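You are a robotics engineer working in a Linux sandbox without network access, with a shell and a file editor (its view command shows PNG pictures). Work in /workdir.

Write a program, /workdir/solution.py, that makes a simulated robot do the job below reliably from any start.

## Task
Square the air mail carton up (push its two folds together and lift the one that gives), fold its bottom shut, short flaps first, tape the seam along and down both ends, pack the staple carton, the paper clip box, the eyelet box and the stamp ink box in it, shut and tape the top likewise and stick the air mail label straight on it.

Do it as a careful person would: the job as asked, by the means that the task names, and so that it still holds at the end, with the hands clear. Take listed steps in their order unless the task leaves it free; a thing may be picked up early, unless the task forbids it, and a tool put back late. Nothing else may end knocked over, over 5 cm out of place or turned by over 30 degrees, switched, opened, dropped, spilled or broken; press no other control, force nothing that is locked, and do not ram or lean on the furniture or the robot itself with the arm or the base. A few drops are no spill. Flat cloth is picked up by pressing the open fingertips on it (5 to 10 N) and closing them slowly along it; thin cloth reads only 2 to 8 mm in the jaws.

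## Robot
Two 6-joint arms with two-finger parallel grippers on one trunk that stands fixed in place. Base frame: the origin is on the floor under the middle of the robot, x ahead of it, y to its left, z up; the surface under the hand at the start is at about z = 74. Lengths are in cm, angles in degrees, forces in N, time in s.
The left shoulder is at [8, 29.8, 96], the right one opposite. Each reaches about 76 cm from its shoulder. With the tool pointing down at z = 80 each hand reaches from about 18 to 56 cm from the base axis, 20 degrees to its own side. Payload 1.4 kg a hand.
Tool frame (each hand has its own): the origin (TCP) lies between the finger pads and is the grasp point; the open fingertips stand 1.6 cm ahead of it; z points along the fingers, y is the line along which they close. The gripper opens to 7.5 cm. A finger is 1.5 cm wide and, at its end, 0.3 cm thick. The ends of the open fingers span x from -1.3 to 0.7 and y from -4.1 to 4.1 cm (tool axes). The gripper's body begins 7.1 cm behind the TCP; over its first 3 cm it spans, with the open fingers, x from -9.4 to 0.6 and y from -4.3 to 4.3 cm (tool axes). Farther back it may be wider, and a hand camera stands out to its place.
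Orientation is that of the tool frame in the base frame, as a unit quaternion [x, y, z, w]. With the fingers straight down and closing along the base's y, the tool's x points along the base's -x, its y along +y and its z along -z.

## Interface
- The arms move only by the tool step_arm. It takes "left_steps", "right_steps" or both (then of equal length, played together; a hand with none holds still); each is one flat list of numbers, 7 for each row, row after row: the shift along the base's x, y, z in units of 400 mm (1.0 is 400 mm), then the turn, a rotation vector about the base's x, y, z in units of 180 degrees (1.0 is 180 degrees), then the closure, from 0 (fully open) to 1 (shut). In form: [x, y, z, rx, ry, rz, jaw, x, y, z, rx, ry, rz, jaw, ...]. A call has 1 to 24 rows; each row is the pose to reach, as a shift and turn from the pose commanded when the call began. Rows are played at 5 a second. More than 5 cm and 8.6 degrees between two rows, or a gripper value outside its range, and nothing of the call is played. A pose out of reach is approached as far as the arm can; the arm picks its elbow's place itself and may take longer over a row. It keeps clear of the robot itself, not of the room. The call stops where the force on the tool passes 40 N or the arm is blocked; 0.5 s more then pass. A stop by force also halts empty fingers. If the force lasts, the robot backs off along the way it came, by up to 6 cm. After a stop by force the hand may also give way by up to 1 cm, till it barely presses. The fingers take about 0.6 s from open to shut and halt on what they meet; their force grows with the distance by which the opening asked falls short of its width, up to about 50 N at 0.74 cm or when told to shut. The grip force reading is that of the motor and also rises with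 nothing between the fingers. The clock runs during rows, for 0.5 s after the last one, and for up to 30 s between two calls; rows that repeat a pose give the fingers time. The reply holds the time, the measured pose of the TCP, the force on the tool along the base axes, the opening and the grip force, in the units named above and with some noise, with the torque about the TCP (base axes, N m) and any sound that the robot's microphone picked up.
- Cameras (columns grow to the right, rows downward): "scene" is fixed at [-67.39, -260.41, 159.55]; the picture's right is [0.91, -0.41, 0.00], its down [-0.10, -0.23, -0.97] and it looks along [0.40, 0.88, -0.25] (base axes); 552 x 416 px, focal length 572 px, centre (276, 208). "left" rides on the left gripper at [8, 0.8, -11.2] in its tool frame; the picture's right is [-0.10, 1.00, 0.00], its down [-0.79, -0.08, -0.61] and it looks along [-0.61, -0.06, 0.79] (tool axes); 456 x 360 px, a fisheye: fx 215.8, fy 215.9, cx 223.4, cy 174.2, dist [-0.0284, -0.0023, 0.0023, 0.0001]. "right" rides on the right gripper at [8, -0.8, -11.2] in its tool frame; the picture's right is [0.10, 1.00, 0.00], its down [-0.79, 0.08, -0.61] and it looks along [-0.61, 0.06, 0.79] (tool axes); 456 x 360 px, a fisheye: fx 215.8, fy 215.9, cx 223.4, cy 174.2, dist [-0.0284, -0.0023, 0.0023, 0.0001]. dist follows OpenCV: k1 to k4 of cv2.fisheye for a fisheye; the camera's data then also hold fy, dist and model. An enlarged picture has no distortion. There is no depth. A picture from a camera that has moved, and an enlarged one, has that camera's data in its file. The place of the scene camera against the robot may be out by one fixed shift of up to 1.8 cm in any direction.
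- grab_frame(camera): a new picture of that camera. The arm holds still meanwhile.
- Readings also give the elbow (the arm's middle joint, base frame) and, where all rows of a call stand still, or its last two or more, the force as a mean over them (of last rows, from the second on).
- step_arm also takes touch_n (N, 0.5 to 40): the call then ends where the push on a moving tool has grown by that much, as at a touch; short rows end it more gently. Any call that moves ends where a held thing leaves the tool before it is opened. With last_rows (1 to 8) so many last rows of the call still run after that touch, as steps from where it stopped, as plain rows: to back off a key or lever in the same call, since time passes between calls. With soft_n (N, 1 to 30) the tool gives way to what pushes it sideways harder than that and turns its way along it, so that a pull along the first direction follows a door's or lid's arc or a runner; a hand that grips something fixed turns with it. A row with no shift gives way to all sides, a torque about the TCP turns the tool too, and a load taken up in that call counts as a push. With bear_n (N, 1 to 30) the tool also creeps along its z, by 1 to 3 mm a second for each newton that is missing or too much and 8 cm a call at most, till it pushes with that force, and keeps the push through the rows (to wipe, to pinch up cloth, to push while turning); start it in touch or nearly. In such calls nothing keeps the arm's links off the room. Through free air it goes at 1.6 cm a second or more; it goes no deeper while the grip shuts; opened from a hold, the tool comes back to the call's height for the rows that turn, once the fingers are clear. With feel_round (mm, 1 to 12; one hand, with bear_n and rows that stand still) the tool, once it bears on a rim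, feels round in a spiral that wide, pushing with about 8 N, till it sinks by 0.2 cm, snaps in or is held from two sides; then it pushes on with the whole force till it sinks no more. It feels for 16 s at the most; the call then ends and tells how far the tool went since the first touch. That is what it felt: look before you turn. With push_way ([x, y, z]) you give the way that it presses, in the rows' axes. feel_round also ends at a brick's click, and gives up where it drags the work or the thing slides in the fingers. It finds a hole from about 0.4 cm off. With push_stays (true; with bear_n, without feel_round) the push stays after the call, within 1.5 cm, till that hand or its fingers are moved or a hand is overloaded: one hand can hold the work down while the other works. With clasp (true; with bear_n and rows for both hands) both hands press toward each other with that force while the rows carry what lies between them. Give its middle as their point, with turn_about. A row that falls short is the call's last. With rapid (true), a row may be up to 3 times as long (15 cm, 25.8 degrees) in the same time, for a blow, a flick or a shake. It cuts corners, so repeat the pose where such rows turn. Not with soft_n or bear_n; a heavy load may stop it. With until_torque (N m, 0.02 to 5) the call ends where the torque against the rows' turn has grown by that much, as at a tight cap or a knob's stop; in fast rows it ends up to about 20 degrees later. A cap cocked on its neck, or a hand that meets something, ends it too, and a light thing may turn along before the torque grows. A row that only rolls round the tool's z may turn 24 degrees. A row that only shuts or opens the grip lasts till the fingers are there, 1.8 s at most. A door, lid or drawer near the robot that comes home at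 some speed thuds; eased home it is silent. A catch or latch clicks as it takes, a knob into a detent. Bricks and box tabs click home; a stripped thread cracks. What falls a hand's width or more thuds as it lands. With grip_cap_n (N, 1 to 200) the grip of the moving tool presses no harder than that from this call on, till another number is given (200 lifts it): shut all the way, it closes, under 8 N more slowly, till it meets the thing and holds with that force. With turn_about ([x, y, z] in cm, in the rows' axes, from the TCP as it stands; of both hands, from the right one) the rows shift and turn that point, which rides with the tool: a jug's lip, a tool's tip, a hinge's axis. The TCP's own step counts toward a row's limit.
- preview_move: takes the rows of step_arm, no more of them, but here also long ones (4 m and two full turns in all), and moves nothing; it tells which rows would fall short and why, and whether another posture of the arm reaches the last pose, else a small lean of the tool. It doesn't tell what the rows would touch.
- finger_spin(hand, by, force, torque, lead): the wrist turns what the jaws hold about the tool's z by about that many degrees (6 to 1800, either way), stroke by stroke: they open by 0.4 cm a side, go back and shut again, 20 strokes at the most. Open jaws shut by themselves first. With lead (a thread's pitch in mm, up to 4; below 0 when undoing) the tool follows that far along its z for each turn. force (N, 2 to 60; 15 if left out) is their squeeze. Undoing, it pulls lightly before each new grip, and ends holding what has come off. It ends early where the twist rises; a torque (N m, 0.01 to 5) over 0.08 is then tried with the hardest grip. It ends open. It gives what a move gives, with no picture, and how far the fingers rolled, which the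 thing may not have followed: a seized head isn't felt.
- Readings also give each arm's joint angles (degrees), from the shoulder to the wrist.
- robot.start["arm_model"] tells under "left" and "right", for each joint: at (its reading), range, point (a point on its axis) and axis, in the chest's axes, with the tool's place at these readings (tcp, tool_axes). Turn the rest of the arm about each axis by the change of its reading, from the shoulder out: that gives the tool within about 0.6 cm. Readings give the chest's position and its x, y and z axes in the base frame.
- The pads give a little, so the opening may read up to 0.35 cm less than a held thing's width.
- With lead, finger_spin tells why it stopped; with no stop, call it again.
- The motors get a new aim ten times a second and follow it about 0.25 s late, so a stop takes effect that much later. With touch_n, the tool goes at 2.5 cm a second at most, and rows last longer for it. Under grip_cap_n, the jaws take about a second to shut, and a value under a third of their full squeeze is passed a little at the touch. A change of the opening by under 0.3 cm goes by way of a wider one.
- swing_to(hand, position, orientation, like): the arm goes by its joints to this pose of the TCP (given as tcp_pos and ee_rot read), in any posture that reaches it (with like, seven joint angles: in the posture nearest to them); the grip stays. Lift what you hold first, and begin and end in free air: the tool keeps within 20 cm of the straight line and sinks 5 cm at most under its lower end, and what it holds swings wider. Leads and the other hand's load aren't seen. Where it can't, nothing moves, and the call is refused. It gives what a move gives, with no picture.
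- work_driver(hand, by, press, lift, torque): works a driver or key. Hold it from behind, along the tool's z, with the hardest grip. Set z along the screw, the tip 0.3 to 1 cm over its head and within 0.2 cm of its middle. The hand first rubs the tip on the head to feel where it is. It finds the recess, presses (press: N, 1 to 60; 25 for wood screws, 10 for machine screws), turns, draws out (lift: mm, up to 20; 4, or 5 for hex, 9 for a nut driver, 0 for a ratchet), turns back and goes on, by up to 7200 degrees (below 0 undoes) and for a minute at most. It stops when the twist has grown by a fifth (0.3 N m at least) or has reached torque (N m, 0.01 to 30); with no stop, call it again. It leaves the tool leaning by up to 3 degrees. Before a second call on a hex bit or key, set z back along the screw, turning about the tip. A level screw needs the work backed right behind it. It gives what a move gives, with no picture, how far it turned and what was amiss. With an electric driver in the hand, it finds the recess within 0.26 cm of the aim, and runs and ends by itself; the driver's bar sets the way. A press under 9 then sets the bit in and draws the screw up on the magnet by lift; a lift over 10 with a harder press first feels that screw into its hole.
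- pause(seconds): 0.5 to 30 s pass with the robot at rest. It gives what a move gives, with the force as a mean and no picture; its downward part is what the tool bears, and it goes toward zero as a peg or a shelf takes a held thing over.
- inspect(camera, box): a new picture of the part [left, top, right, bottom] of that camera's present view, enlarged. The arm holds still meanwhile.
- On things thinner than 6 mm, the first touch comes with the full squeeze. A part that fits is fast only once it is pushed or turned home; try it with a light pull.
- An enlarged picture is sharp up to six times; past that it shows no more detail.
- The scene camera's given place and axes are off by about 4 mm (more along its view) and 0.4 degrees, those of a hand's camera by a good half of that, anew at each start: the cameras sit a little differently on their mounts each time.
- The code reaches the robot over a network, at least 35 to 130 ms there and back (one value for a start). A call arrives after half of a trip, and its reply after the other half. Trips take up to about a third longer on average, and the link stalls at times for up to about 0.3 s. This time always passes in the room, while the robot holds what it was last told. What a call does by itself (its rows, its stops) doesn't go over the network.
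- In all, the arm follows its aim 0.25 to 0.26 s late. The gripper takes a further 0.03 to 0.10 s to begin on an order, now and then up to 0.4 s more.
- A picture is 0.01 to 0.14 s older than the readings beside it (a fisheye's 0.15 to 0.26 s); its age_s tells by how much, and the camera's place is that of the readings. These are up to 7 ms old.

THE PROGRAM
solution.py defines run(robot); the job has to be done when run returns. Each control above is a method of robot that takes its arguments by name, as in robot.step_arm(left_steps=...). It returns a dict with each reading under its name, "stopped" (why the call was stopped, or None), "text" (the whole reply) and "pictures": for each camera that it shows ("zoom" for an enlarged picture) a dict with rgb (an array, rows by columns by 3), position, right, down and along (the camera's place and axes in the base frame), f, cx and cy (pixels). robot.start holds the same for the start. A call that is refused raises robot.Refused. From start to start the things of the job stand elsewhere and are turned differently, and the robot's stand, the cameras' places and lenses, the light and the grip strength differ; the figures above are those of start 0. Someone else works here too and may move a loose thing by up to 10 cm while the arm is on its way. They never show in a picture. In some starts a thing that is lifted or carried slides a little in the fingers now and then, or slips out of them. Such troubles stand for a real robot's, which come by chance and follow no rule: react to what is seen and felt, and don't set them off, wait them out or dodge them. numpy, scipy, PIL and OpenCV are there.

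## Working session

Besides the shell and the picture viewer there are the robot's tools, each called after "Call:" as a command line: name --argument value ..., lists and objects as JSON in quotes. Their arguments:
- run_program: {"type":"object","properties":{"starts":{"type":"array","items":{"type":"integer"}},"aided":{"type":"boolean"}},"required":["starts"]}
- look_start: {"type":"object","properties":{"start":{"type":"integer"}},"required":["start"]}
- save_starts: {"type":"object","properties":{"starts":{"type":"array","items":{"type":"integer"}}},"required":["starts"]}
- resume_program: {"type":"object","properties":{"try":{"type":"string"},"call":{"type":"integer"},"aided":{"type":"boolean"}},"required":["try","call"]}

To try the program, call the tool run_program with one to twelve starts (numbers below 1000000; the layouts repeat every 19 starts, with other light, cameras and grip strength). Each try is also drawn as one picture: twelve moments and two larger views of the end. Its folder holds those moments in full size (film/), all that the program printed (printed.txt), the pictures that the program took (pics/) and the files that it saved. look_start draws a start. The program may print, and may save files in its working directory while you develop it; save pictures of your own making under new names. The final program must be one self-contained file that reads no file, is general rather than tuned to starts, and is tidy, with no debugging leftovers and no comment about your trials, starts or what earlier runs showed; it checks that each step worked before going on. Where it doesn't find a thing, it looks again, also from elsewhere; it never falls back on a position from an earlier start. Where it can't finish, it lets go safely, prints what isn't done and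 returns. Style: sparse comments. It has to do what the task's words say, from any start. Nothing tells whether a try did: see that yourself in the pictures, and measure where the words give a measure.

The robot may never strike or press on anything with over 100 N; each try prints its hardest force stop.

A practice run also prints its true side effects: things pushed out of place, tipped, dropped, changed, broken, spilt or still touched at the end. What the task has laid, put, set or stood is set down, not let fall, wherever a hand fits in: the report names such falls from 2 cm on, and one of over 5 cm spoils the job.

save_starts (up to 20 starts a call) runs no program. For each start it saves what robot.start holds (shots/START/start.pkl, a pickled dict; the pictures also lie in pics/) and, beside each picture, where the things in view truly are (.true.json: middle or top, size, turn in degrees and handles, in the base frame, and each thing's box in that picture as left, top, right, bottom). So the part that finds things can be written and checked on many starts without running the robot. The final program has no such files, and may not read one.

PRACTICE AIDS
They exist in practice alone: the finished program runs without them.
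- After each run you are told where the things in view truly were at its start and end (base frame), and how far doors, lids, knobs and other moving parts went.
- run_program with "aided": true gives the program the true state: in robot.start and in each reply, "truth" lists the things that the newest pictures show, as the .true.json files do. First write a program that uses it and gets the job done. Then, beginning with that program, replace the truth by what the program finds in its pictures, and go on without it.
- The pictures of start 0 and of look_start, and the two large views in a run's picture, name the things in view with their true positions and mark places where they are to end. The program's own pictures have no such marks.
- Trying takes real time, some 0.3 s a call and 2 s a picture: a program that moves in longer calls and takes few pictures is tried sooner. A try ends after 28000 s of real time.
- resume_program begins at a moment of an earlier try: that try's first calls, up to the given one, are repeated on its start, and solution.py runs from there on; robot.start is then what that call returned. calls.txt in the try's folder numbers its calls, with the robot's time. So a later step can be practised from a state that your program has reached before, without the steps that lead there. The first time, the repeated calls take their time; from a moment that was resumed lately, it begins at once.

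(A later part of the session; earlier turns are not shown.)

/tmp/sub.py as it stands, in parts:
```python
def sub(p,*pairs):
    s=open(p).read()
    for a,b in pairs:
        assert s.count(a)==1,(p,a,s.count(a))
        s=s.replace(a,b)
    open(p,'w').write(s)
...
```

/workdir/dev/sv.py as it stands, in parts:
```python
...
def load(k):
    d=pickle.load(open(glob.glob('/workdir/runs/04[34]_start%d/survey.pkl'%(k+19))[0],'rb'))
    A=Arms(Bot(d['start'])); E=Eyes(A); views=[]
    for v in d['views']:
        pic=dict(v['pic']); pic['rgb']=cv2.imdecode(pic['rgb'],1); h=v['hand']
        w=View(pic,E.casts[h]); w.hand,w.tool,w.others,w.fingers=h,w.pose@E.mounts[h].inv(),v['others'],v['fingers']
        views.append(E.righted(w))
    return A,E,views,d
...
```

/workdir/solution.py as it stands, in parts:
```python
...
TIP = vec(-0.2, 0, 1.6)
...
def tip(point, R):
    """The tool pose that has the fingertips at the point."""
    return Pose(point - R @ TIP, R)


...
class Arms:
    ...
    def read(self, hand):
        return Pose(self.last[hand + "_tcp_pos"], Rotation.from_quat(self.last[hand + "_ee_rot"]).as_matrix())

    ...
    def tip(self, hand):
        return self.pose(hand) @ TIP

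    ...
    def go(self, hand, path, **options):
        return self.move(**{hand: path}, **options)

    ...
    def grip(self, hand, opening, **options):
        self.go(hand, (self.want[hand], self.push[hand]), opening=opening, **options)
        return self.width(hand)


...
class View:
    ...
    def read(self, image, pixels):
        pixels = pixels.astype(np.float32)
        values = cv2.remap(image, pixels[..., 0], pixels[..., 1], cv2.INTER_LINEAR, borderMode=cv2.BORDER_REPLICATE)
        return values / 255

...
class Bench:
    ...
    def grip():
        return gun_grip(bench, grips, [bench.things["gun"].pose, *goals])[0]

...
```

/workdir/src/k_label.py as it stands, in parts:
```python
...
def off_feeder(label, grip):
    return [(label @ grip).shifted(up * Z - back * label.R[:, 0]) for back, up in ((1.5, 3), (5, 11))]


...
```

```bash
cd /workdir; grep -E "SEE gun|GRIP|STOP" runs/068_start220/log.txt runs/067_start220/log.txt | cut -c1-160; python3 - <<'E'
import glob,pickle
for r in ('067','068'):
  for f in sorted(glob.glob('/workdir/runs/%s_start220/w_*.pkl'%r)):
    t=pickle.load(open(f,'rb'))['truth'].get('blue tape gun'); print(r,f.split('/')[-1],t and (t['centre'],t['yaw']))
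E
sed -n 1,40p dev/dry.py | cut -c1-220
```

```text
runs/068_start220/log.txt:[26] SEE gun (44.6 -39.6 76.9) hd 10 
runs/068_start220/log.txt:[29] SEE gun (45.6 -39.5 76.9) hd 9  0.43/58 ERR(0.8 -0.1 -0.0)(-0.0 -0.0 -0.7)
runs/068_start220/log.txt:[41] SEE gun (41.7 -37.4 76.9) hd 43  0.60/73 ERR(-0.9 0.1 0.0)(-0.0 0.0 0.3)
runs/068_start220/log.txt:GRIP pitch 20 skew 0 roll camL opening 4.8 variant (0, -0.6)
runs/067_start220/log.txt:[26] SEE gun (44.5 -39.6 76.9) hd 10 
runs/067_start220/log.txt:[29] SEE gun (44.4 -39.6 76.9) hd 9  0.66/60 ERR(-0.5 -0.3 -0.0)(-0.0 -0.0 -0.6)
runs/067_start220/log.txt:[41] SEE gun (42.9 -36.7 76.9) hd 43  0.55/66 ERR(-0.6 0.1 0.0)(-0.0 0.0 -0.3)
runs/067_start220/log.txt:GRIP pitch 30 skew 0 roll camL opening 6.0
067 w_029_take_gun_r.pkl ([29.9, -36.6, 76.9], 10.0)
067 w_041_lay_gun_r.pkl ([29.5, -42.6, 76.9], 43.0)
067 w_044_run_r.pkl ([29.5, -42.6, 76.9], 43.0)
067 w_051_shots_r.pkl ([29.5, -42.6, 76.9], 43.0)
067 w_057_shots_r.pkl ([29.5, -42.6, 76.9], 43.0)
067 w_062_shots_r.pkl ([29.5, -42.6, 76.9], 43.0)
067 w_065_shots_r.pkl ([29.5, -42.6, 76.9], 43.0)
067 w_068_shots_r.pkl ([29.5, -42.6, 76.9], 43.0)
068 w_029_take_gun_r.pkl ([29.9, -36.6, 76.9], 10.0)
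068 w_041_lay_gun_r.pkl ([28.6, -43.4, 76.9], 43.0)
068 w_044_take_label_r.pkl ([28.6, -43.4, 76.9], 43.0)
068 w_056_take_label_r.pkl ([28.6, -43.4, 76.9], 43.0)
"""Geometry dry run: perfect arms, vision stubbed. Prints the tightest spots of each step.  dry.py last layouts..."""
import os,sys
os.makedirs('/tmp/dry_start%d'%os.getpid(),exist_ok=True); os.chdir('/tmp/dry_start%d'%os.getpid())
exec(open('/workdir/dev/sv.py').read()); exec(compile(open('/workdir/src/z_dev.py').read(),'z_dev','exec'))
from scipy.spatial.transform import Rotation as Ro
class Fake:
    class Refused(Exception): pass
    def __init__(s,start): s.start=start; s.s=dict(start,text='',stopped=None); s.n=0; s.t=0
    def step_arm(s,**k):
        for h in HANDS:
            if h+'_steps' in k:
                r=np.array(k[h+'_steps']).reshape(-1,7); n=len(r); assert n<=24
                s.s[h+'_gripper_width']=7.5*(1-r[-1,6]) or HELD[h]
        s.t+=n/5+.6; s.n+=1
        return dict(s.s)
    def pause(s,seconds): s.t+=seconds; s.n+=1; return dict(s.s)
HELD={'left':4.0,'right':2.0}
worst={}
SNAPS.clear()
def dry_move(self,left=None,right=None,**k):
    who=caller().split(':')[0] if not os.environ.get('LINES') else caller()
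    trav='travel' in (sys._getframe(1).f_code.co_name,sys._getframe(2).f_code.co_name)
    start=dict(self.want); why=_move(self,left,right,**k); b=BENCH[0]
    paths={h:[w[0] if isinstance(w,tuple) else w for w in (p if isinstance(p,list) else [p])] for h,p in zip(HANDS,(left,right)) if p is not None}
    if trav: paths={h:p[-1:] for h,p in paths.items()}
    obs={**b.room.fixed,**{n:t.boxes() for n,t in b.things.items() if n!='carton'},'robot':FIXTURES}
    def note(what,v,lim):
        if v<lim: worst[who,what]=min(worst.get((who,what),99),v)
    for i in range(max(map(len,paths.values()))):
        now={h:paths[h][min(i,len(paths[h])-1)] if h in paths else self.want[h] for h in HANDS}
        balls={h:b.room.balls(h,now[h]) for h in HANDS}
        note('arms',apart(*balls.values()),1.5)
        for h in paths:
            if 'carton' in b.things and not who.startswith('put_in'): note(h[0]+'-armcarton',clear_of(balls[h][6:26],b.things['carton'].boxes()),.8)
            note(h[0]+'-margin',margin(h,now[h]),float(os.environ.get('M',10)))
            for n,o in obs.items():
                if who.split(':')[0] in ('take_up','let_go','put_in','drag_box','set_down','open_flat','slide_flat') and (n=='table' or n in b.things and np.linalg.norm(b.things[n].pose@((-21,3,0) if n=='gun' else (0,0,0
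                note(h[0]+'-'+n.split()[0],clear_of(balls[h][6:],np.array(o)),1.5)
    return why
Arms.move=dry_move
```

```bash
cd /workdir && cat src/k_label.py && cat final.sh && ls /tmp/sub.py /tmp/unused.py
```

```text
# ---------------------------------------------------------------- labelling

PEEL, FREE_END, BITE = vec(-1.9, 0, 0), 3.8, 1.35


def label_grip(skew, pitch, roll):
    """The fingertips on the label's free end, which is bent up by the pitch about the feeder's edge."""
    fingers = Pose((BITE - FREE_END) * X, rot(Z, skew) @ frame(X, -Z) @ rot(Z, roll))
    return Pose(PEEL, rot(Y, pitch)) @ fingers @ Pose(-1.6 * Z)


def label_opening(grip):
    return min(2.2 + 7.6 * abs(grip.R[0, 1]), OPEN)


def label_place(lid):
    return lid @ Pose((0, -2.9, 0.1))


def pinching(label, grip, share):
    """While the jaws shut, the lower finger follows the arc of the label's end, for it cannot slide on the glue."""
    pitch = np.degrees(np.arcsin(abs(grip.R[0, 1])))
    lag = FREE_END * (rot(Y, pitch) - rot(Y, share * (pitch + 17) - 17)) @ X
    return label @ grip.shifted(lag + (1 - share) * label_opening(grip) / 2 * rot(Y, pitch) @ Z)


def to_label(label, grip):
    at = pinching(label, grip, 0)
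    return [at.shifted(up * Z - back * flat(heading(at.R[:, 2]))) for back, up in ((5, 4), (5, 0), (0, 0))]


def off_feeder(label, grip):
    return [(label @ grip).shifted(up * Z - back * label.R[:, 0]) for back, up in ((1.5, 3), (5, 11))]


def laying(place, grip, angle):
    """The hand on the arc about the label's far end."""
    return place @ Pose(10 * (X - rot(Y, angle) @ X) - (0.6, 0, 0.35)) @ grip


def dabbing(place, along, up, force=0.0):
    return tip(place @ (along, 0, up), leaning(100, 42)), -force * Z


def label_plan(bench):
    """The grip to take the label with, the grip to lay it with and the carton's place that leave most room."""
    room, label, carton, best = bench.room, bench.things["label"].pose, bench.things["carton"], (None, -np.inf)
    lids = [Pose((*bench.spot[:2], lid_of(carton).p[2]), rot(Z, yaw)) for yaw in (90, 80, 70)]
    for skew, roll in itertools.product((0, -10, 10, -20, 20, -30, 30), (90, -90)):
        grip = label_grip(skew, 22, roll)
        lid, lay = room.easiest("right", lids, lambda lid: [laying(label_place(lid), grip, angle) for angle in (0, 60)],
                                but=("carton",), opening=1.5, enough=2)
        herded = carton.at(lid @ lid_of(carton).inv() @ carton.pose)
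        obstacles = np.vstack([room.obstacles(("label", "feeder", "carton")), herded.boxes()])
        for pitch in (20, 30, 40, 50):
            pick = label_grip(skew, pitch, roll)
            ease = room.ease("right", to_label(label, pick) + off_feeder(label, pick), obstacles, label_opening(pick))
            score = min(ease, lay, 2) - 0.01 * abs(skew) - 0.01 * pitch
            best = max(best, ((pick, grip, lid), score), key=lambda pair: pair[1])
    return best[0]


def take_label(bench, grip):
    """Pinches the label's free end and peels it off. Gives None once it is off, else how much deeper to grip next time."""
    arms = bench.arms
    there = bench.hover("label", lambda: {"right": to_label(bench.things["label"].pose, grip)[0]}, label_opening(grip))
    label = bench.things["label"].pose
    bench.room.fixed["feeder"] = FEEDER.at(label).boxes()
    if not there:
        return 0.0
    if arms.go("right", to_label(label, grip)[1:], speed=5, hold=2):
        arms.go("right", to_label(label, grip)[1::-1], speed=5)
        return 0.0
    aim = label.shifted(arms.want["right"] @ TIP - arms.tip("right"))
    for share in np.linspace(0, 1, 8)[1:]:
        arms.go("right", pinching(aim, grip, share), opening=(1 - share) * label_opening(grip))
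    arms.grip("right", 0)
    lifted, away = off_feeder(aim, grip)
    if arms.go("right", lifted, speed=3, hold=2) or arms.tip("right")[2] < (lifted @ TIP)[2] - 1.3:
        # The hand is weighed down: it has the feeder's bar as well.
        arms.go("right", aim @ grip, speed=3, hold=1)
        for share in np.linspace(1, 0, 4)[1:]:
            arms.go("right", pinching(aim, grip, share), opening=(1 - share) * label_opening(grip))
        arms.go("right", to_label(aim, grip)[1::-1], speed=3)
        return -0.6
    arms.go("right", away, speed=6, hold=1)
    return None if probed(bench.views(["right"]), label.p[None], label.R, LABEL.probes[:1])[0] < 0.3 else 0.3


def present_label(bench, grip):
    """Holds the label over its place."""
    def poses():
        place = label_place(lid_of(bench.things["carton"]))
        return {"left": dabbing(place, 12, 9)[0], "right": laying(place, grip, 75)}

    bench.room.held["right"] = placed(grip.inv(), beads(2 * PEEL, (2, 0, -6), 3.5, 3))
    bench.room.travel(**poses(), opening={"left": 3.5}, speed=12, spin=25, hold=1)
    bench.follow("carton", poses, None, LOOSE)


def lay_label(bench, grip):
    """Lowers the label from its far end on, presses it down with the left hand and draws the right one out."""
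    arms, place = bench.arms, label_place(lid_of(bench.things["carton"]))

    def dab(along):
        arms.go("left", [arms.want["left"].shifted(1.5 * Z), dabbing(place, along, 1.5), dabbing(place, along, 0.3),
                         dabbing(place, along, 0.3, 6)], speed=4, hold=1)

    arms.go("right", laying(place, grip, 55), speed=3, spin=15, hold=1)
    arms.go("right", [laying(place, grip, angle) for angle in (45, 35, 25, 15, 6)], speed=3, hold=1)
    arms.go("left", dabbing(place, 3, 2), speed=10)
    for along in (3, 0):
        dab(along)
    bench.room.held["right"] = NOTHING
    arms.shift("right", 0.5 * Z, opening=1.4, hold=2)
    arms.shift("right", -3.5 * place.R[:, 0], speed=2, hold=1)
    arms.shift("right", -6 * place.R[:, 0] + 4 * Z, speed=8)
    for along in (-3.2, -5.2, 1, 5.2):
        dab(along)
    arms.go("left", [arms.want["left"], dabbing(place, 12, 9)], speed=8)
    bench.things["label"] = LABEL.at(place)


def check_label(bench):
    views = []
    for place in LOOKOUTS[::-1]:
        views += bench.look_from(place)
        bench.see("carton", views, LOOSE)
        if bench.see("label", views, radius=4):
            label = lid_of(bench.things["carton"]).inv() @ bench.things["label"].pose
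            if abs(heading(label.R[:, 0])) < 8:
                return
    raise Failed("the label is not seen to sit straight on the carton")


def stick_label(bench):
    depth = 0.0
    for _ in range(5):
        pick, grip, lid = label_plan(bench)
        herd(bench, lid)
        bench.room.travel(left=HOME["left"])
        if (deeper := take_label(bench, pick.shifted(depth * X))) is None:
            present_label(bench, grip)
            lay_label(bench, grip)
            return check_label(bench)
        depth += deeper
    raise Failed("the label did not come off the feeder")
#!/bin/bash
cd /workdir; cat src/[a-y]*.py src/zz_main.py > solution.py; python3 -m py_compile solution.py && echo built final
/tmp/sub.py
/tmp/unused.py
```

```bash
cd /workdir && cat src/a_core.py && cat src/y_run.py src/zz_main.py
```

```text
"""Erect, tape, pack, shut and label an air mail carton with two arms."""
import contextlib
import copy
import functools
import itertools

import cv2
import numpy as np
from scipy.linalg import block_diag
from scipy.spatial.distance import cdist
from scipy.spatial.transform import Rotation

X, Y, Z = np.eye(3)
HANDS = ("left", "right")
SIDE = {"left": 1.0, "right": -1.0}
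OTHER = {"left": "right", "right": "left"}
TABLE = 74.0


class Failed(Exception):
    """A step that did not work and cannot be mended."""


def vec(*a):
    return np.array(a, float)


def unit(v):
    v = np.asarray(v, float)
    return v / np.linalg.norm(v)


def rot(axis, degrees):
    return cv2.Rodrigues(unit(axis) * np.radians(degrees))[0]


def turn(rotation_vector):
    return cv2.Rodrigues(np.radians(rotation_vector))[0]


def rotvec(R):
    return Rotation.from_matrix(R).as_rotvec(degrees=True)


def wrap(angle, period=360.0):
    return (angle + period / 2) % period - period / 2


def heading(v):
    return np.degrees(np.arctan2(v[1], v[0]))


def flat(degrees):
    return vec(np.cos(np.radians(degrees)), np.sin(np.radians(degrees)), 0)


def frame(z, x):
    """Axes with z as given and x as near as possible to the given one."""
    z = unit(z)
    x = unit(x - z * np.dot(x, z))
    return np.column_stack([x, np.cross(z, x), z])


def down(yaw=0.0, lean=0.0):
    """Fingers down with the camera behind them; a lean lifts the tips toward the yaw."""
    return rot(Z, yaw) @ rot(Y, -lean) @ frame(-Z, -X)


class Pose:
    """A rigid placement: position p and axes R."""

    def __init__(self, p=(0, 0, 0), R=np.eye(3)):
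        self.p, self.R = np.array(p, float), np.array(R, float)

    def __matmul__(self, other):
        if isinstance(other, Pose):
            return Pose(self.p + self.R @ other.p, self.R @ other.R)
        return self.p + np.asarray(other, float) @ self.R.T

    def inv(self):
        return Pose(-self.R.T @ self.p, self.R.T)

    def shifted(self, d):
        return Pose(self.p + d, self.R)

    def turned(self, axis, degrees, about=None):
        Q = rot(axis, degrees)
        about = self.p if about is None else np.asarray(about, float)
        return Pose(about + Q @ (self.p - about), Q @ self.R)

    def toward(self, other, t):
        return Pose(self.p + t * (other.p - self.p), turn(t * rotvec(other.R @ self.R.T)) @ self.R)

    def gap(self, other):
        return np.linalg.norm(other.p - self.p), np.linalg.norm(rotvec(other.R @ self.R.T))

    def near(self, other, distance, angle):
        return max(np.divide(self.gap(other), (distance, angle))) < 1


# ---------------------------------------------------------------- arm model

UPPER, FORE, FORE_BEND = 26.4, np.hypot(24.5, 6.0), np.degrees(np.arctan2(6.0, 24.5))
STIFFNESS = vec(80, 80, 80, 10, 10, 10)
FRICTION = vec(0.27, 0.52, 0.52, 0.4, 0.43, 0.37)
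TIP = vec(-0.2, 0, 1.6)
OPEN = 7.5
LIMITS = np.array([[-148, 148], [-88, 118], [22, 175], [-88, 88], [2, 178], [-118, 118]], float)


def joints(hand, pose):
    """The six joint angles for a tool pose, and the arm's spare length."""
    x, _, z = pose.R.T
    wrist = pose.p - 16.63 * z - 4.4 * x - vec(6, 30 * SIDE[hand], 96)
    q1 = heading(wrist)
    out, side = flat(q1), flat(q1 + 90)
    pitch = np.degrees(np.arctan2(-z[2], z @ out))
    swing = np.degrees(np.arcsin(np.clip(z @ side, -1, 1)))
    r = wrist @ out - 2 - 7.4 * np.cos(np.radians(pitch))
    h = wrist[2] + 7.4 * np.sin(np.radians(pitch))
    d = np.hypot(r, h)
    bend = np.degrees(np.arccos(np.clip((d * d - UPPER ** 2 - FORE ** 2) / (2 * UPPER * FORE), -1, 1)))
    q2 = np.degrees(np.arctan2(r, h) - np.arctan2(FORE * np.sin(np.radians(bend)),
                                                  UPPER + FORE * np.cos(np.radians(bend))))
    q3 = bend + FORE_BEND
    q4 = wrap(pitch - (q2 + q3 - 90))
    rest = rot(Z, q1) @ rot(Y, pitch) @ rot(Z, swing) @ frame(X, -Z)
    roll = heading(rest.T @ x)
    return vec(q1, q2, q3, q4, 90 + swing, roll), UPPER + FORE - d


def chain(hand, q):
    """The tool pose at these joint angles, with each joint's place and axis."""
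    base, plane = vec(6, 30 * SIDE[hand], 96), rot(Z, q[0])
    shoulder = base + 2 * plane[:, 0]
    elbow = shoulder + UPPER * (plane @ rot(Y, q[1]))[:, 2]
    knuckle = elbow + FORE * (plane @ rot(Y, q[1] + q[2] - FORE_BEND))[:, 2]
    link = plane @ rot(Y, q[1] + q[2] + q[3] - 90)
    wrist = knuckle + 7.4 * link[:, 0]
    R = link @ rot(Z, q[4] - 90) @ frame(X, -Z) @ rot(Z, q[5])
    places = np.array([base, shoulder, elbow, knuckle, wrist, wrist])
    axes = np.array([Z, plane[:, 1], plane[:, 1], plane[:, 1], link[:, 2], R[:, 2]])
    return Pose(wrist + 16.63 * R[:, 2] + 4.4 * R[:, 0], R), places, axes


def tip(point, R):
    """The tool pose that has the fingertips at the point."""
    return Pose(point - R @ TIP, R)


def margin(hand, pose):
    """How many degrees the pose keeps from the nearest joint stop or from full stretch."""
    q, spare = joints(hand, pose)
    room = np.minimum(q - LIMITS[:, 0], LIMITS[:, 1] - q)
    room[4] -= 8
    return min(room.min(), 8 * spare)


def twist(place, axis, about):
    """The shift and turn of a point for one degree round an axis through a place."""
    return np.r_[np.radians(np.cross(axis, about - place)), axis]


class Flaws:
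    """How far an arm truly is from its readings: joint offsets, its base's shift and tilt, its camera's seat."""

    SPREAD = vec(0.6, 1.0, 0.8, 2.4, 0.9, 2.4, 0.45, 0.5, 0.4, 0.3, 0.5, 0.2, 0.2, 0.25, 0.3, 0.3, 0.3)

    def __init__(self, hand, values=np.zeros(17)):
        self.hand, self.values = hand, values
        self.foot = vec(6, 30 * SIDE[hand], 96)
        usual, places, axes = chain(hand, joints(hand, Pose((38, 22 * SIDE[hand], 84), down()))[0])
        turns = [(p, a) for p, a in zip(places, axes)] + [(self.foot, X), (self.foot, Y)]
        self.made_up = np.array([twist(p, a, usual.p)[:3] for p, a in turns])
        tilt = vec(*values[9:11] + (-0.25 * SIDE[hand], -0.9), 0)
        shift = values[6:9] + (0, 0.4 * SIDE[hand], 0.15) - np.r_[values[:6], tilt[:2]] @ self.made_up
        self.base = Pose(self.foot + shift, turn(tilt)) @ Pose(-self.foot)
        self.seat = Pose(values[11:14], turn(values[14:]))

    def offsets(self, q):
        pose, places, axes = chain(self.hand, q)
        weight = np.einsum("ij,ij->i", axes, np.cross(pose @ (-3.5, 0, -11) - places, -0.1 * Z))
        return self.values[:6] + weight * (0, 0, 0, 0.45, 1.0, 1.0) + (0, 0.7, 0, 0, 0, 0)

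    def true(self, read):
        q = joints(self.hand, read)[0]
        return self.base @ chain(self.hand, q + self.offsets(q))[0]

    def levers(self, tool, camera):
        """How each of the values shifts and turns the camera."""
        _, places, axes = chain(self.hand, joints(self.hand, tool)[0])
        turns = [(p, a) for p, a in zip(places, axes)] + [(self.foot, X), (self.foot, Y)]
        turns = np.array([twist(p, a, camera.p) for p, a in turns]) - np.pad(self.made_up, ((0, 0), (0, 3)))
        return np.vstack([turns[:6], np.eye(3, 6), turns[6:], np.kron(np.eye(2), camera.R.T)]).T

    def command(self, pose, forces, trail):
        """The command under which the soft arm stands at the pose and exerts these (force, tool point) pairs.

        The trail is dragged behind the joints, to tell which way friction acts. At a joint's stop the first
        pair's point keeps its place and the orientation gives way."""
        pose, point = self.base.inv() @ pose, forces[0][1]
        q = joints(self.hand, pose)[0]
        reached, places, axes = chain(self.hand, q)
        torques = sum(np.einsum("ij,ij->i", axes, np.cross((pose @ at - places) / 100, force)) for force, at in forces)
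        q = q - self.offsets(q) + np.degrees(torques / STIFFNESS)
        trail[:] = np.clip(trail, q - 0.5, q + 0.5)
        q = q + 2 * FRICTION * (q - trail)
        goal = chain(self.hand, q)[0] @ point + pose @ point - reached @ point
        for _ in range(10):
            q = np.clip(q, *LIMITS.T)
            reached, places, axes = chain(self.hand, q)
            miss = goal - reached @ point
            if np.linalg.norm(miss) < 0.02:
                break
            levers = np.cross(axes, reached @ point - places) * ((q > LIMITS[:, 0]) & (q < LIMITS[:, 1]))[:, None]
            q = q + np.degrees(levers @ np.linalg.solve(levers.T @ levers + 9 * np.eye(3), miss))
        return reached


def bridge(before, row, stride):
    """The row of commands, led up to by as many rows as strides of this length need."""
    parts = max(int(max(np.divide(before[h].gap(row[h]), (stride, 8.5)))) + 1 for h in row)
    return [{h: before[h].toward(row[h], (k + 1) / parts) for h in row} for k in range(parts)]


class Arms:
    """Moves both arms. A waypoint is a pose, or a pose and the force that the hand is to exert there."""

    def __init__(self, robot):
        self.robot = robot
        self.last = robot.start
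        self.flaws = {h: Flaws(h) for h in HANDS}
        self.want = {h: self.pose(h) for h in HANDS}
        self.told = {h: self.read(h) for h in HANDS}
        self.trail = {h: joints(h, self.read(h))[0] for h in HANDS}
        self.push = {h: np.zeros(3) for h in HANDS}
        self.point = {h: TIP for h in HANDS}
        self.load = {h: (np.zeros(3), TIP) for h in HANDS}
        self.opening = {h: OPEN for h in HANDS}
        self.lost = set()

    def read(self, hand):
        return Pose(self.last[hand + "_tcp_pos"], Rotation.from_quat(self.last[hand + "_ee_rot"]).as_matrix())

    def pose(self, hand):
        return self.flaws[hand].true(self.read(hand))

    def tip(self, hand):
        return self.pose(hand) @ TIP

    def width(self, hand):
        return self.last[hand + "_gripper_width"]

    def wait(self, seconds=0.5):
        self.last = self.robot.pause(seconds=seconds)

    def move(self, left=None, right=None, speed=20.0, spin=40.0, opening=None, hold=0, **options):
        """Go through one waypoint or a list of them a hand; returns why that was cut short, or None."""
        paths = {h: p if isinstance(p, list) else [p] for h, p in zip(HANDS, (left, right)) if p is not None}
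        legs = max(len(p) for p in paths.values())
        for h, p in paths.items():
            p = [w if isinstance(w, tuple) else (w, np.zeros(3)) for w in p]
            paths[h] = [(self.want[h], self.push[h])] + p + p[-1:] * (legs - len(p))
            asked = opening.get(h) if isinstance(opening, dict) else opening
            self.opening[h] = self.opening[h] if asked is None else asked

        def lasts(a, b):
            far, angle = a[0].gap(b[0])
            return max(far / speed, angle / spin, np.linalg.norm(b[1] - a[1]) / (3 * speed), 1e-6)

        ends = np.cumsum([0] + [max(lasts(p[i], p[i + 1]) for p in paths.values()) for i in range(legs)])
        marks = [0.0]
        for end in ends[1:]:
            if end - marks[-1] > 0.12 or end == ends[-1]:
                marks += list(np.linspace(marks[-1], end, max(int(np.ceil((end - marks[-1]) * 5 - 1e-6)), 1) + 1)[1:])
        rows = []
        for t in marks[1:] + marks[-1:] * hold:
            i = int(np.clip(np.searchsorted(ends, t - 1e-9) - 1, 0, legs - 1))
            share = min((t - ends[i]) / (ends[i + 1] - ends[i]), 1.0)
            row = {}
            for h, p in paths.items():
                push = p[i][1] + share * (p[i + 1][1] - p[i][1])
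                row[h] = self.flaws[h].command(p[i][0].toward(p[i + 1][0], share),
                                               [(push, self.point[h]), self.load[h]], self.trail[h])
            rows += bridge(rows[-1] if rows else self.told, row, 4.9)
        for h, p in paths.items():
            self.want[h], self.push[h] = p[-1]
        return self._play(rows, options)

    def _play(self, rows, options):
        while rows:
            size = -(-len(rows) // -(-len(rows) // 24))
            part, rows = {h: [row[h] for row in rows[:size]] for h in rows[0]}, rows[size:]
            steps = {h + "_steps": [float(v) for pose in poses for v in
                                    (*(pose.p - self.told[h].p) / 40, *rotvec(pose.R @ self.told[h].R.T) / 180,
                                     1 - self.opening[h] / OPEN)] for h, poses in part.items()}
            self.last = self.robot.step_arm(**steps, **options)
            self.told.update({h: poses[-1] for h, poses in part.items()})
            short = any(key.startswith(h + " hand out of reach") for h in part for key in self.last)
            why = self.last["stopped"] or ("out of reach" if short else None)
            if why:
                # An arm that merely sags under its load may be taken for blocked at a call's end.
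                sagged = "blocked" in why and any(f"row {size} ({h}" in why and self.load[h][0].any() for h in part)
                self._take_stock(part, go_on=sagged and rows)
                if not (sagged and rows):
                    return None if sagged else why
                rows[:1] = bridge(self.told, rows[0], 1.5)
        return None

    def _take_stock(self, moved, go_on):
        """A stop sets both arms' aims to where they are, so a hand that was holding something down presses anew."""
        hands = HANDS if self.last["stopped"] else moved
        pressing = {h: self.told[h] for h in hands if h not in moved and self.push[h].any()}
        self.wait(0.7)
        self.lost.update(hands)
        for h in hands:
            self.told[h] = self.flaws[h].command(self.pose(h), [self.load[h]], self.trail[h])
            if h in moved and not go_on:
                self.want[h], self.push[h] = self.pose(h), np.zeros(3)
        if pressing:
            self._play(bridge(self.told, pressing, 1.5), {})

    def astray(self, hand):
        return hand in self.lost or np.linalg.norm(self.tip(hand) - self.want[hand] @ TIP) > 1.6

    def regain(self, hand):
        """After a stop the robot's aim is only roughly known; the tool's miss in free air tells the rest."""
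        self.wait(0.7)
        pose, want, told = self.pose(hand), self.want[hand], self.told[hand]
        self.told[hand] = Pose(told.p + pose.p - want.p, pose.R @ want.R.T @ told.R)
        self.lost.discard(hand)
        self.go(hand, want, speed=8, hold=1)

    def go(self, hand, path, **options):
        return self.move(**{hand: path}, **options)

    def shift(self, hand, by, **options):
        return self.go(hand, self.want[hand].shifted(by), **options)

    def grip(self, hand, opening, **options):
        self.go(hand, (self.want[hand], self.push[hand]), opening=opening, **options)
        return self.width(hand)


# ---------------------------------------------------------------- the job

def put_gun_back(bench):
    if bench.gun_home:
        move_gun(bench, bench.gun_home)
    bench.room.travel(**HOME)


def put_held_back(bench):
    for name, thing in list(bench.carried.items()):
        hand, width = ("right", HANDLE) if name == "gun" else ("left", thing.shape[1])
        set_down(bench, hand, name, thing.pose, bench.grips[hand], 11, width, min(width + 3, OPEN))


STEPS = (("find the things", Bench.survey), ("make room", make_room), ("square the carton up", square_up),
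         ("turn its bottom up", stand_on_top), ("fold the bottom shut", fold_shut), ("tape the bottom", tape_shut),
         ("stand the carton on its bottom", stand_on_bottom), ("pack the boxes", pack_boxes), ("fold the top shut", fold_shut),
         ("tape the top", tape_shut), ("stick the label on", stick_label), ("put the tape gun back", put_gun_back))


def run(robot):
    bench = Bench(robot)
    for done, (_, step) in enumerate(STEPS):
        try:
            step(bench)
        except Exception as trouble:
            print(f"Stopped: {trouble}. Not done: " + ", ".join(words for words, _ in STEPS[done:]) + ".")
            for tidy in (put_held_back, put_gun_back):
                    tidy(bench)
            return
    print("The carton is packed, taped and labelled.")
```

```bash
cd /workdir && cat > /tmp/e1.py <<'E'
exec(open('/tmp/sub.py').read())
sub('src/k_label.py',
('''    arms.grip("right", 0)
    lifted, away = off_feeder(aim, grip)
    if arms.go("right", lifted, speed=3, hold=2) or arms.tip("right")[2] < (lifted @ TIP)[2] - 1.3:
        # The hand is weighed down: it has the feeder's bar as well.
''','''    lifted, away = off_feeder(aim, grip)
    if (arms.grip("right", 0) > 0.3 or arms.go("right", lifted, speed=3, hold=2)
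            or arms.tip("right")[2] < (lifted @ TIP)[2] - 1.3):
        # Jaws that stay apart or a hand that is weighed down have the feeder's bar as well.
'''))
E
python3 /tmp/e1.py && ./final.sh && python3 /tmp/unused.py; awk 'length>130' solution.py | wc -l; wc -l solution.py; cp solution.py dev/final_v4.py; cat dev/r8.py; ls runs 2>/dev/null | tail -5; ls
```

```text
built final
unused run 2143
2155 lines; longest 130 0
0
2154 solution.py
VAR = {221: (0, 0), 222: (1.6, 0), 213: (1.8, 0), 215: (-0.7, 0), 218: (0, 0.6), 220: (0, -0.6), 212: (0.6, 0), 223: (-0.7, 0)}
def run(robot):
    try:
        b = prepare(robot); arms = b.arms
        pick, lay, lid = label_plan(b)
        log("GRIP", grip_name(pick), "opening", label_opening(pick), "variant", VAR.get(START))
        LAB0[0] = true_pose(arms, "label", b.things["label"])[0]
        move = Arms.move
        def logged(self, *a, **k):
            why = move(self, *a, **k); lab_state(b, caller()); return why
        Arms.move = logged
        depth, up = VAR.get(START, (0, 0))
        for k in range(3):
            r = take_label(b, pick.shifted(depth * X + up * Z)); log("LAB RESULT", r, "err", fmt(LAB0[0].inv() @ b.things["label"].pose.p, 2))
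            if r is None: break
            depth = up = 0
    except Exception:
        log(traceback.format_exc())
068_start218
068_start220
068_start221
068_start222
068_start223
__pycache__
dev
dry.sh
final.sh
lg.sh
mk.sh
mont.py
pics
runs
shots
show.sh
solution.py
src
start0
tools_truth.py
```

Call:
run_program --starts '[224,225,226,227,228,229,230,231,232,233,234,235]'

```text
start 224: the program ran to its end; ended at 911 s after 492 calls; force stops 0; side effects: none; picture: runs/069_start224/film.png
truly, at the start (base frame, cm): air mail carton middle [36.2, 4.0, 74.2], turned -61.0 degrees; staple carton middle [55.2, 34.6, 75.5], turned 37.0 degrees; air mail carton inside top [32.3, 1.8, 81.3], turned -61.0 degrees; paper clip box middle [24.0, 30.7, 75.2], turned 117.0 degrees; eyelet box middle [34.9, 25.6, 75.4], turned -20.0 degrees; stamp ink box middle [41.9, 40.2, 75.7], turned 157.0 degrees; air mail label middle [41.8, -48.8, 81.5], turned -113.0 degrees; air mail carton front bottom flap middle [28.7, -0.2, 74.2], turned to 0.0 degrees (shut 90.0, open 0.0); air mail carton left bottom flap middle [27.3, 3.1, 74.8], turned to 0.0 degrees (shut 90.0, open 0.0); air mail carton back bottom flap middle [35.5, -12.4, 75.1], turned to 0.0 degrees (shut 90.0, open 0.0); air mail carton left wall middle [34.5, 7.1, 74.8], turned to 2.0 degrees (shut 90.0, open 0.0); air mail carton back wall middle [43.0, -8.2, 75.1], turned to 178.0 degrees (shut 90.0, open 0.0); air mail carton right bottom flap middle [37.5, -15.3, 74.4], turned to -0.0 degrees (shut 90.0, open 0.0); air mail carton right wall middle [44.8, -11.3, 74.4], turned to 2.0 degrees (shut 90.0, open 0.0); air mail carton left top flap middle [41.7, 11.1, 74.8], turned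 to 0.0 degrees (shut 90.0, open 0.0); air mail carton front top flap middle [43.7, 8.2, 74.2], turned to 0.0 degrees (shut 90.0, open 0.0)
truly, at the end (base frame, cm): air mail carton middle [50.0, -1.0, 79.2], turned -113.0 degrees; air mail label middle [45.6, 0.1, 84.5], turned -22.0 degrees; label feeder middle [44.2, -49.9, 77.7], turned -113.0 degrees; blue tape gun middle [46.2, -29.3, 76.9], turned 1.0 degrees; air mail carton left top flap middle [46.1, 8.0, 83.8], turned to 91.6 degrees (shut 90.0, open 0.0); air mail carton right wall middle [39.2, -8.4, 79.2], turned to 87.3 degrees (shut 90.0, open 0.0); air mail carton left wall middle [47.3, 11.3, 79.2], turned to 87.3 degrees (shut 90.0, open 0.0); air mail carton right top flap middle [40.4, -5.1, 83.9], turned to 90.0 degrees (shut 90.0, open 0.0); air mail carton back top flap middle [39.8, 2.5, 84.3], turned to 89.9 degrees (shut 90.0, open 0.0); air mail carton back wall middle [36.5, 3.9, 79.2], turned to 92.7 degrees (shut 90.0, open 0.0); air mail carton front top flap middle [46.7, 0.4, 84.3], turned to 90.3 degrees (shut 90.0, open 0.0)
truly, parts that move: air mail carton front bottom flap turns from 90 (shut) to 0 (open) degrees: 0 at the start, 0 to 90.4 on the way, 90 at the end; air mail carton left bottom flap turns from 90 (shut) to 0 (open) degrees: 0 at the start, 0 to 151.9 on the way, 89.7 at the end; air mail carton back bottom flap turns from 90 (shut) to 0 (open) degrees: 0 at the start, 0 to 90.4 on the way, 90 at the end; air mail carton left wall turns from 90 (shut) to 0 (open) degrees: 2 at the start, 2 to 135 on the way, 87.3 at the end; air mail carton back wall turns from 90 (shut) to 0 (open) degrees: 178 at the start, 45 to 178 on the way, 92.7 at the end; air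 mail carton right bottom flap turns from 90 (shut) to 0 (open) degrees: -0 at the start, -0 to 149.8 on the way, 89.7 at the end; air mail carton right wall turns from 90 (shut) to 0 (open) degrees: 2 at the start, 2 to 135 on the way, 87.3 at the end; air mail carton left top flap turns from 90 (shut) to 0 (open) degrees: 0 at the start, -1.1 to 152.3 on the way, 91.6 at the end
The carton is packed, taped and labelled.

start 225: the program ran to its end; ended at 127 s after 88 calls; force stops 0; side effects: none; picture: runs/069_start225/film.png
truly, at the start (base frame, cm): air mail carton middle [38.9, 4.5, 74.2], turned -80.0 degrees; staple carton middle [62.9, 28.4, 75.5], turned 180.0 degrees; air mail carton inside top [34.5, 3.7, 81.3], turned -80.0 degrees; paper clip box middle [49.2, 22.0, 75.2], turned 11.0 degrees; eyelet box middle [55.6, 40.8, 75.4], turned -86.0 degrees; stamp ink box middle [67.7, 17.1, 75.7], turned 90.0 degrees; air mail label middle [68.0, -34.3, 81.5], turned -63.0 degrees; air mail carton back bottom flap middle [33.0, -10.8, 75.1], turned to 0.0 degrees (shut 90.0, open 0.0); air mail carton front bottom flap middle [30.4, 2.9, 74.2], turned to 0.0 degrees (shut 90.0, open 0.0); air mail carton left bottom flap middle [30.2, 6.5, 74.8], turned to 0.0 degrees (shut 90.0, open 0.0); air mail carton right bottom flap middle [34.0, -14.2, 74.4], turned to -0.0 degrees (shut 90.0, open 0.0); air mail carton back wall middle [41.5, -9.3, 75.1], turned to 178.0 degrees (shut 90.0, open 0.0); air mail carton left wall middle [38.3, 8.0, 74.8], turned to 2.0 degrees (shut 90.0, open 0.0); air mail carton right wall middle [42.1, -12.7, 74.4], turned to 2.0 degrees (shut 90.0, open 0.0); air mail carton back top flap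 middle [50.0, -7.7, 75.1], turned to 0.0 degrees (shut 90.0, open 0.0); air mail carton front top flap middle [47.4, 6.1, 74.2], turned to 0.0 degrees (shut 90.0, open 0.0)
truly, at the end (base frame, cm): air mail carton middle [38.9, 4.5, 74.2], turned -80.0 degrees; staple carton middle [62.9, 28.4, 75.5], turned 180.0 degrees; air mail carton inside top [34.5, 3.7, 81.3], turned -80.0 degrees; paper clip box middle [49.2, 22.0, 75.2], turned 11.0 degrees; eyelet box middle [55.6, 40.8, 75.4], turned -86.0 degrees; stamp ink box middle [67.7, 17.1, 75.7], turned 90.0 degrees; air mail label middle [68.0, -34.3, 81.5], turned -63.0 degrees; air mail carton right bottom flap middle [34.0, -14.2, 74.4], turned to -0.0 degrees (shut 90.0, open 0.0); air mail carton back bottom flap middle [33.0, -10.8, 75.1], turned to 0.0 degrees (shut 90.0, open 0.0); air mail carton left bottom flap middle [30.2, 6.5, 74.8], turned to 0.0 degrees (shut 90.0, open 0.0); air mail carton left wall middle [38.3, 8.0, 74.8], turned to 2.0 degrees (shut 90.0, open 0.0); air mail carton right wall middle [42.1, -12.7, 74.4], turned to 2.0 degrees (shut 90.0, open 0.0); air mail carton back wall middle [41.5, -9.3, 75.1], turned to 178.0 degrees (shut 90.0, open 0.0); air mail carton front bottom flap middle [30.4, 2.9, 74.2], turned to 0.0 degrees (shut 90.0, open 0.0); air mail carton left top flap middle [46.4, 9.5, 74.8], turned to 0.0 degrees (shut 90.0, open 0.0); air mail carton right top flap middle [50.2, -11.2, 74.4], turned to -0.0 degrees (shut 90.0, open 0.0)
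truly, parts that move: air mail carton back bottom flap turns from 90 (shut) to 0 (open) degrees: 0 at the start, 0 to 0 on the way, 0 at the end; air mail carton front bottom flap turns from 90 (shut) to 0 (open) degrees: 0 at the start, 0 to 0 on the way, 0 at the end; air mail carton left bottom flap turns from 90 (shut) to 0 (open) degrees: 0 at the start, 0 to 0 on the way, 0 at the end; air mail carton right bottom flap turns from 90 (shut) to 0 (open) degrees: -0 at the start, -0 to -0 on the way, -0 at the end; air mail carton back wall turns from 90 (shut) to 0 (open) degrees: 178 at the start, 178 to 178 on the way, 178 at the end; air mail carton left wall turns from 90 (shut) to 0 (open) degrees: 2 at the start, 2 to 2 on the way, 2 at the end; air mail carton right wall turns from 90 (shut) to 0 (open) degrees: 2 at the start, 2 to 2 on the way, 2 at the end; air mail carton back top flap turns from 90 (shut) to 0 (open) degrees: 0 at the start, 0 to 0 on the way, 0 at the end
Stopped: the gun is not to be seen. Not done: make room, square the carton up, turn its bottom up, fold the bottom shut, tape the bottom, stand the carton on its bottom, pack the boxes, fold the top shut, tape the top, stick the label on, put the tape gun back.

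start 226: the program ran to its end; ended at 932 s after 485 calls; force stops 0; side effects: none; picture: runs/069_start226/film.png
truly, at the start (base frame, cm): staple carton middle [30.2, 15.8, 75.5], turned 84.0 degrees; air mail carton inside top [48.5, -4.1, 81.3], turned 158.0 degrees; paper clip box middle [55.6, 34.3, 75.2], turned -170.0 degrees; eyelet box middle [42.1, 14.7, 75.4], turned -106.0 degrees; stamp ink box middle [38.2, 28.8, 75.7], turned -50.0 degrees; air mail label middle [52.9, -48.7, 81.5], turned -59.0 degrees; blue tape gun middle [38.9, -30.4, 76.9], turned 4.0 degrees; label feeder middle [55.1, -47.4, 77.7], turned -59.0 degrees; air mail carton front top flap middle [43.5, -16.3, 74.2], turned to 0.0 degrees (shut 90.0, open 0.0); air mail carton back top flap middle [30.6, -10.9, 75.1], turned to 0.0 degrees (shut 90.0, open 0.0); air mail carton left top flap middle [46.9, -17.2, 74.8], turned to 0.0 degrees (shut 90.0, open 0.0); air mail carton right top flap middle [27.5, -9.2, 74.4], turned to -0.0 degrees (shut 90.0, open 0.0)
truly, at the end (base frame, cm): air mail label middle [45.4, 1.0, 84.5], turned -15.0 degrees; blue tape gun middle [39.1, -30.5, 76.9], turned 4.0 degrees; air mail carton left top flap middle [44.3, 9.0, 83.8], turned to 92.4 degrees (shut 90.0, open 0.0); air mail carton left wall middle [45.0, 12.5, 79.2], turned to 87.5 degrees (shut 90.0, open 0.0); label feeder middle [55.1, -47.4, 77.7], turned -59.0 degrees; air mail carton right wall middle [40.4, -8.3, 79.2], turned to 87.5 degrees (shut 90.0, open 0.0); air mail carton right top flap middle [41.0, -4.8, 83.8], turned to 91.5 degrees (shut 90.0, open 0.0); air mail carton back top flap middle [39.1, 2.6, 84.3], turned to 90.1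 degrees (shut 90.0, open 0.0); air mail carton back wall middle [35.6, 3.4, 79.2], turned to 92.5 degrees (shut 90.0, open 0.0); air mail carton front top flap middle [46.3, 1.6, 84.3], turned to 90.3 degrees (shut 90.0, open 0.0)
truly, parts that move: air mail carton front top flap turns from 90 (shut) to 0 (open) degrees: 0 at the start, -15.6 to 90.4 on the way, 90.3 at the end; air mail carton back top flap turns from 90 (shut) to 0 (open) degrees: 0 at the start, -10.6 to 90.4 on the way, 90.1 at the end; air mail carton left top flap turns from 90 (shut) to 0 (open) degrees: 0 at the start, 0 to 153.5 on the way, 92.4 at the end; air mail carton right top flap turns from 90 (shut) to 0 (open) degrees: -0 at the start, -1.6 to 151.9 on the way, 91.5 at the end; air mail carton right bottom flap turns from 90 (shut) to 0 (open) degrees: -0 at the start, -0.1 to 150.6 on the way, 89.8 at the end; air mail carton back bottom flap turns from 90 (shut) to 0 (open) degrees: 0 at the start, 0 to 90.4 on the way, 90 at the end; air mail carton back wall turns from 90 (shut) to 0 (open) degrees: 178 at the start, 45 to 178 on the way, 92.5 at the end; air mail carton left wall turns from 90 (shut) to 0 (open) degrees: 2 at the start, 2 to 135 on the way, 87.5 at the end
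The carton is packed, taped and labelled.

start 227: the program ran to its end; ended at 911 s after 494 calls; force stops 0; side effects: none; picture: runs/069_start227/film.png
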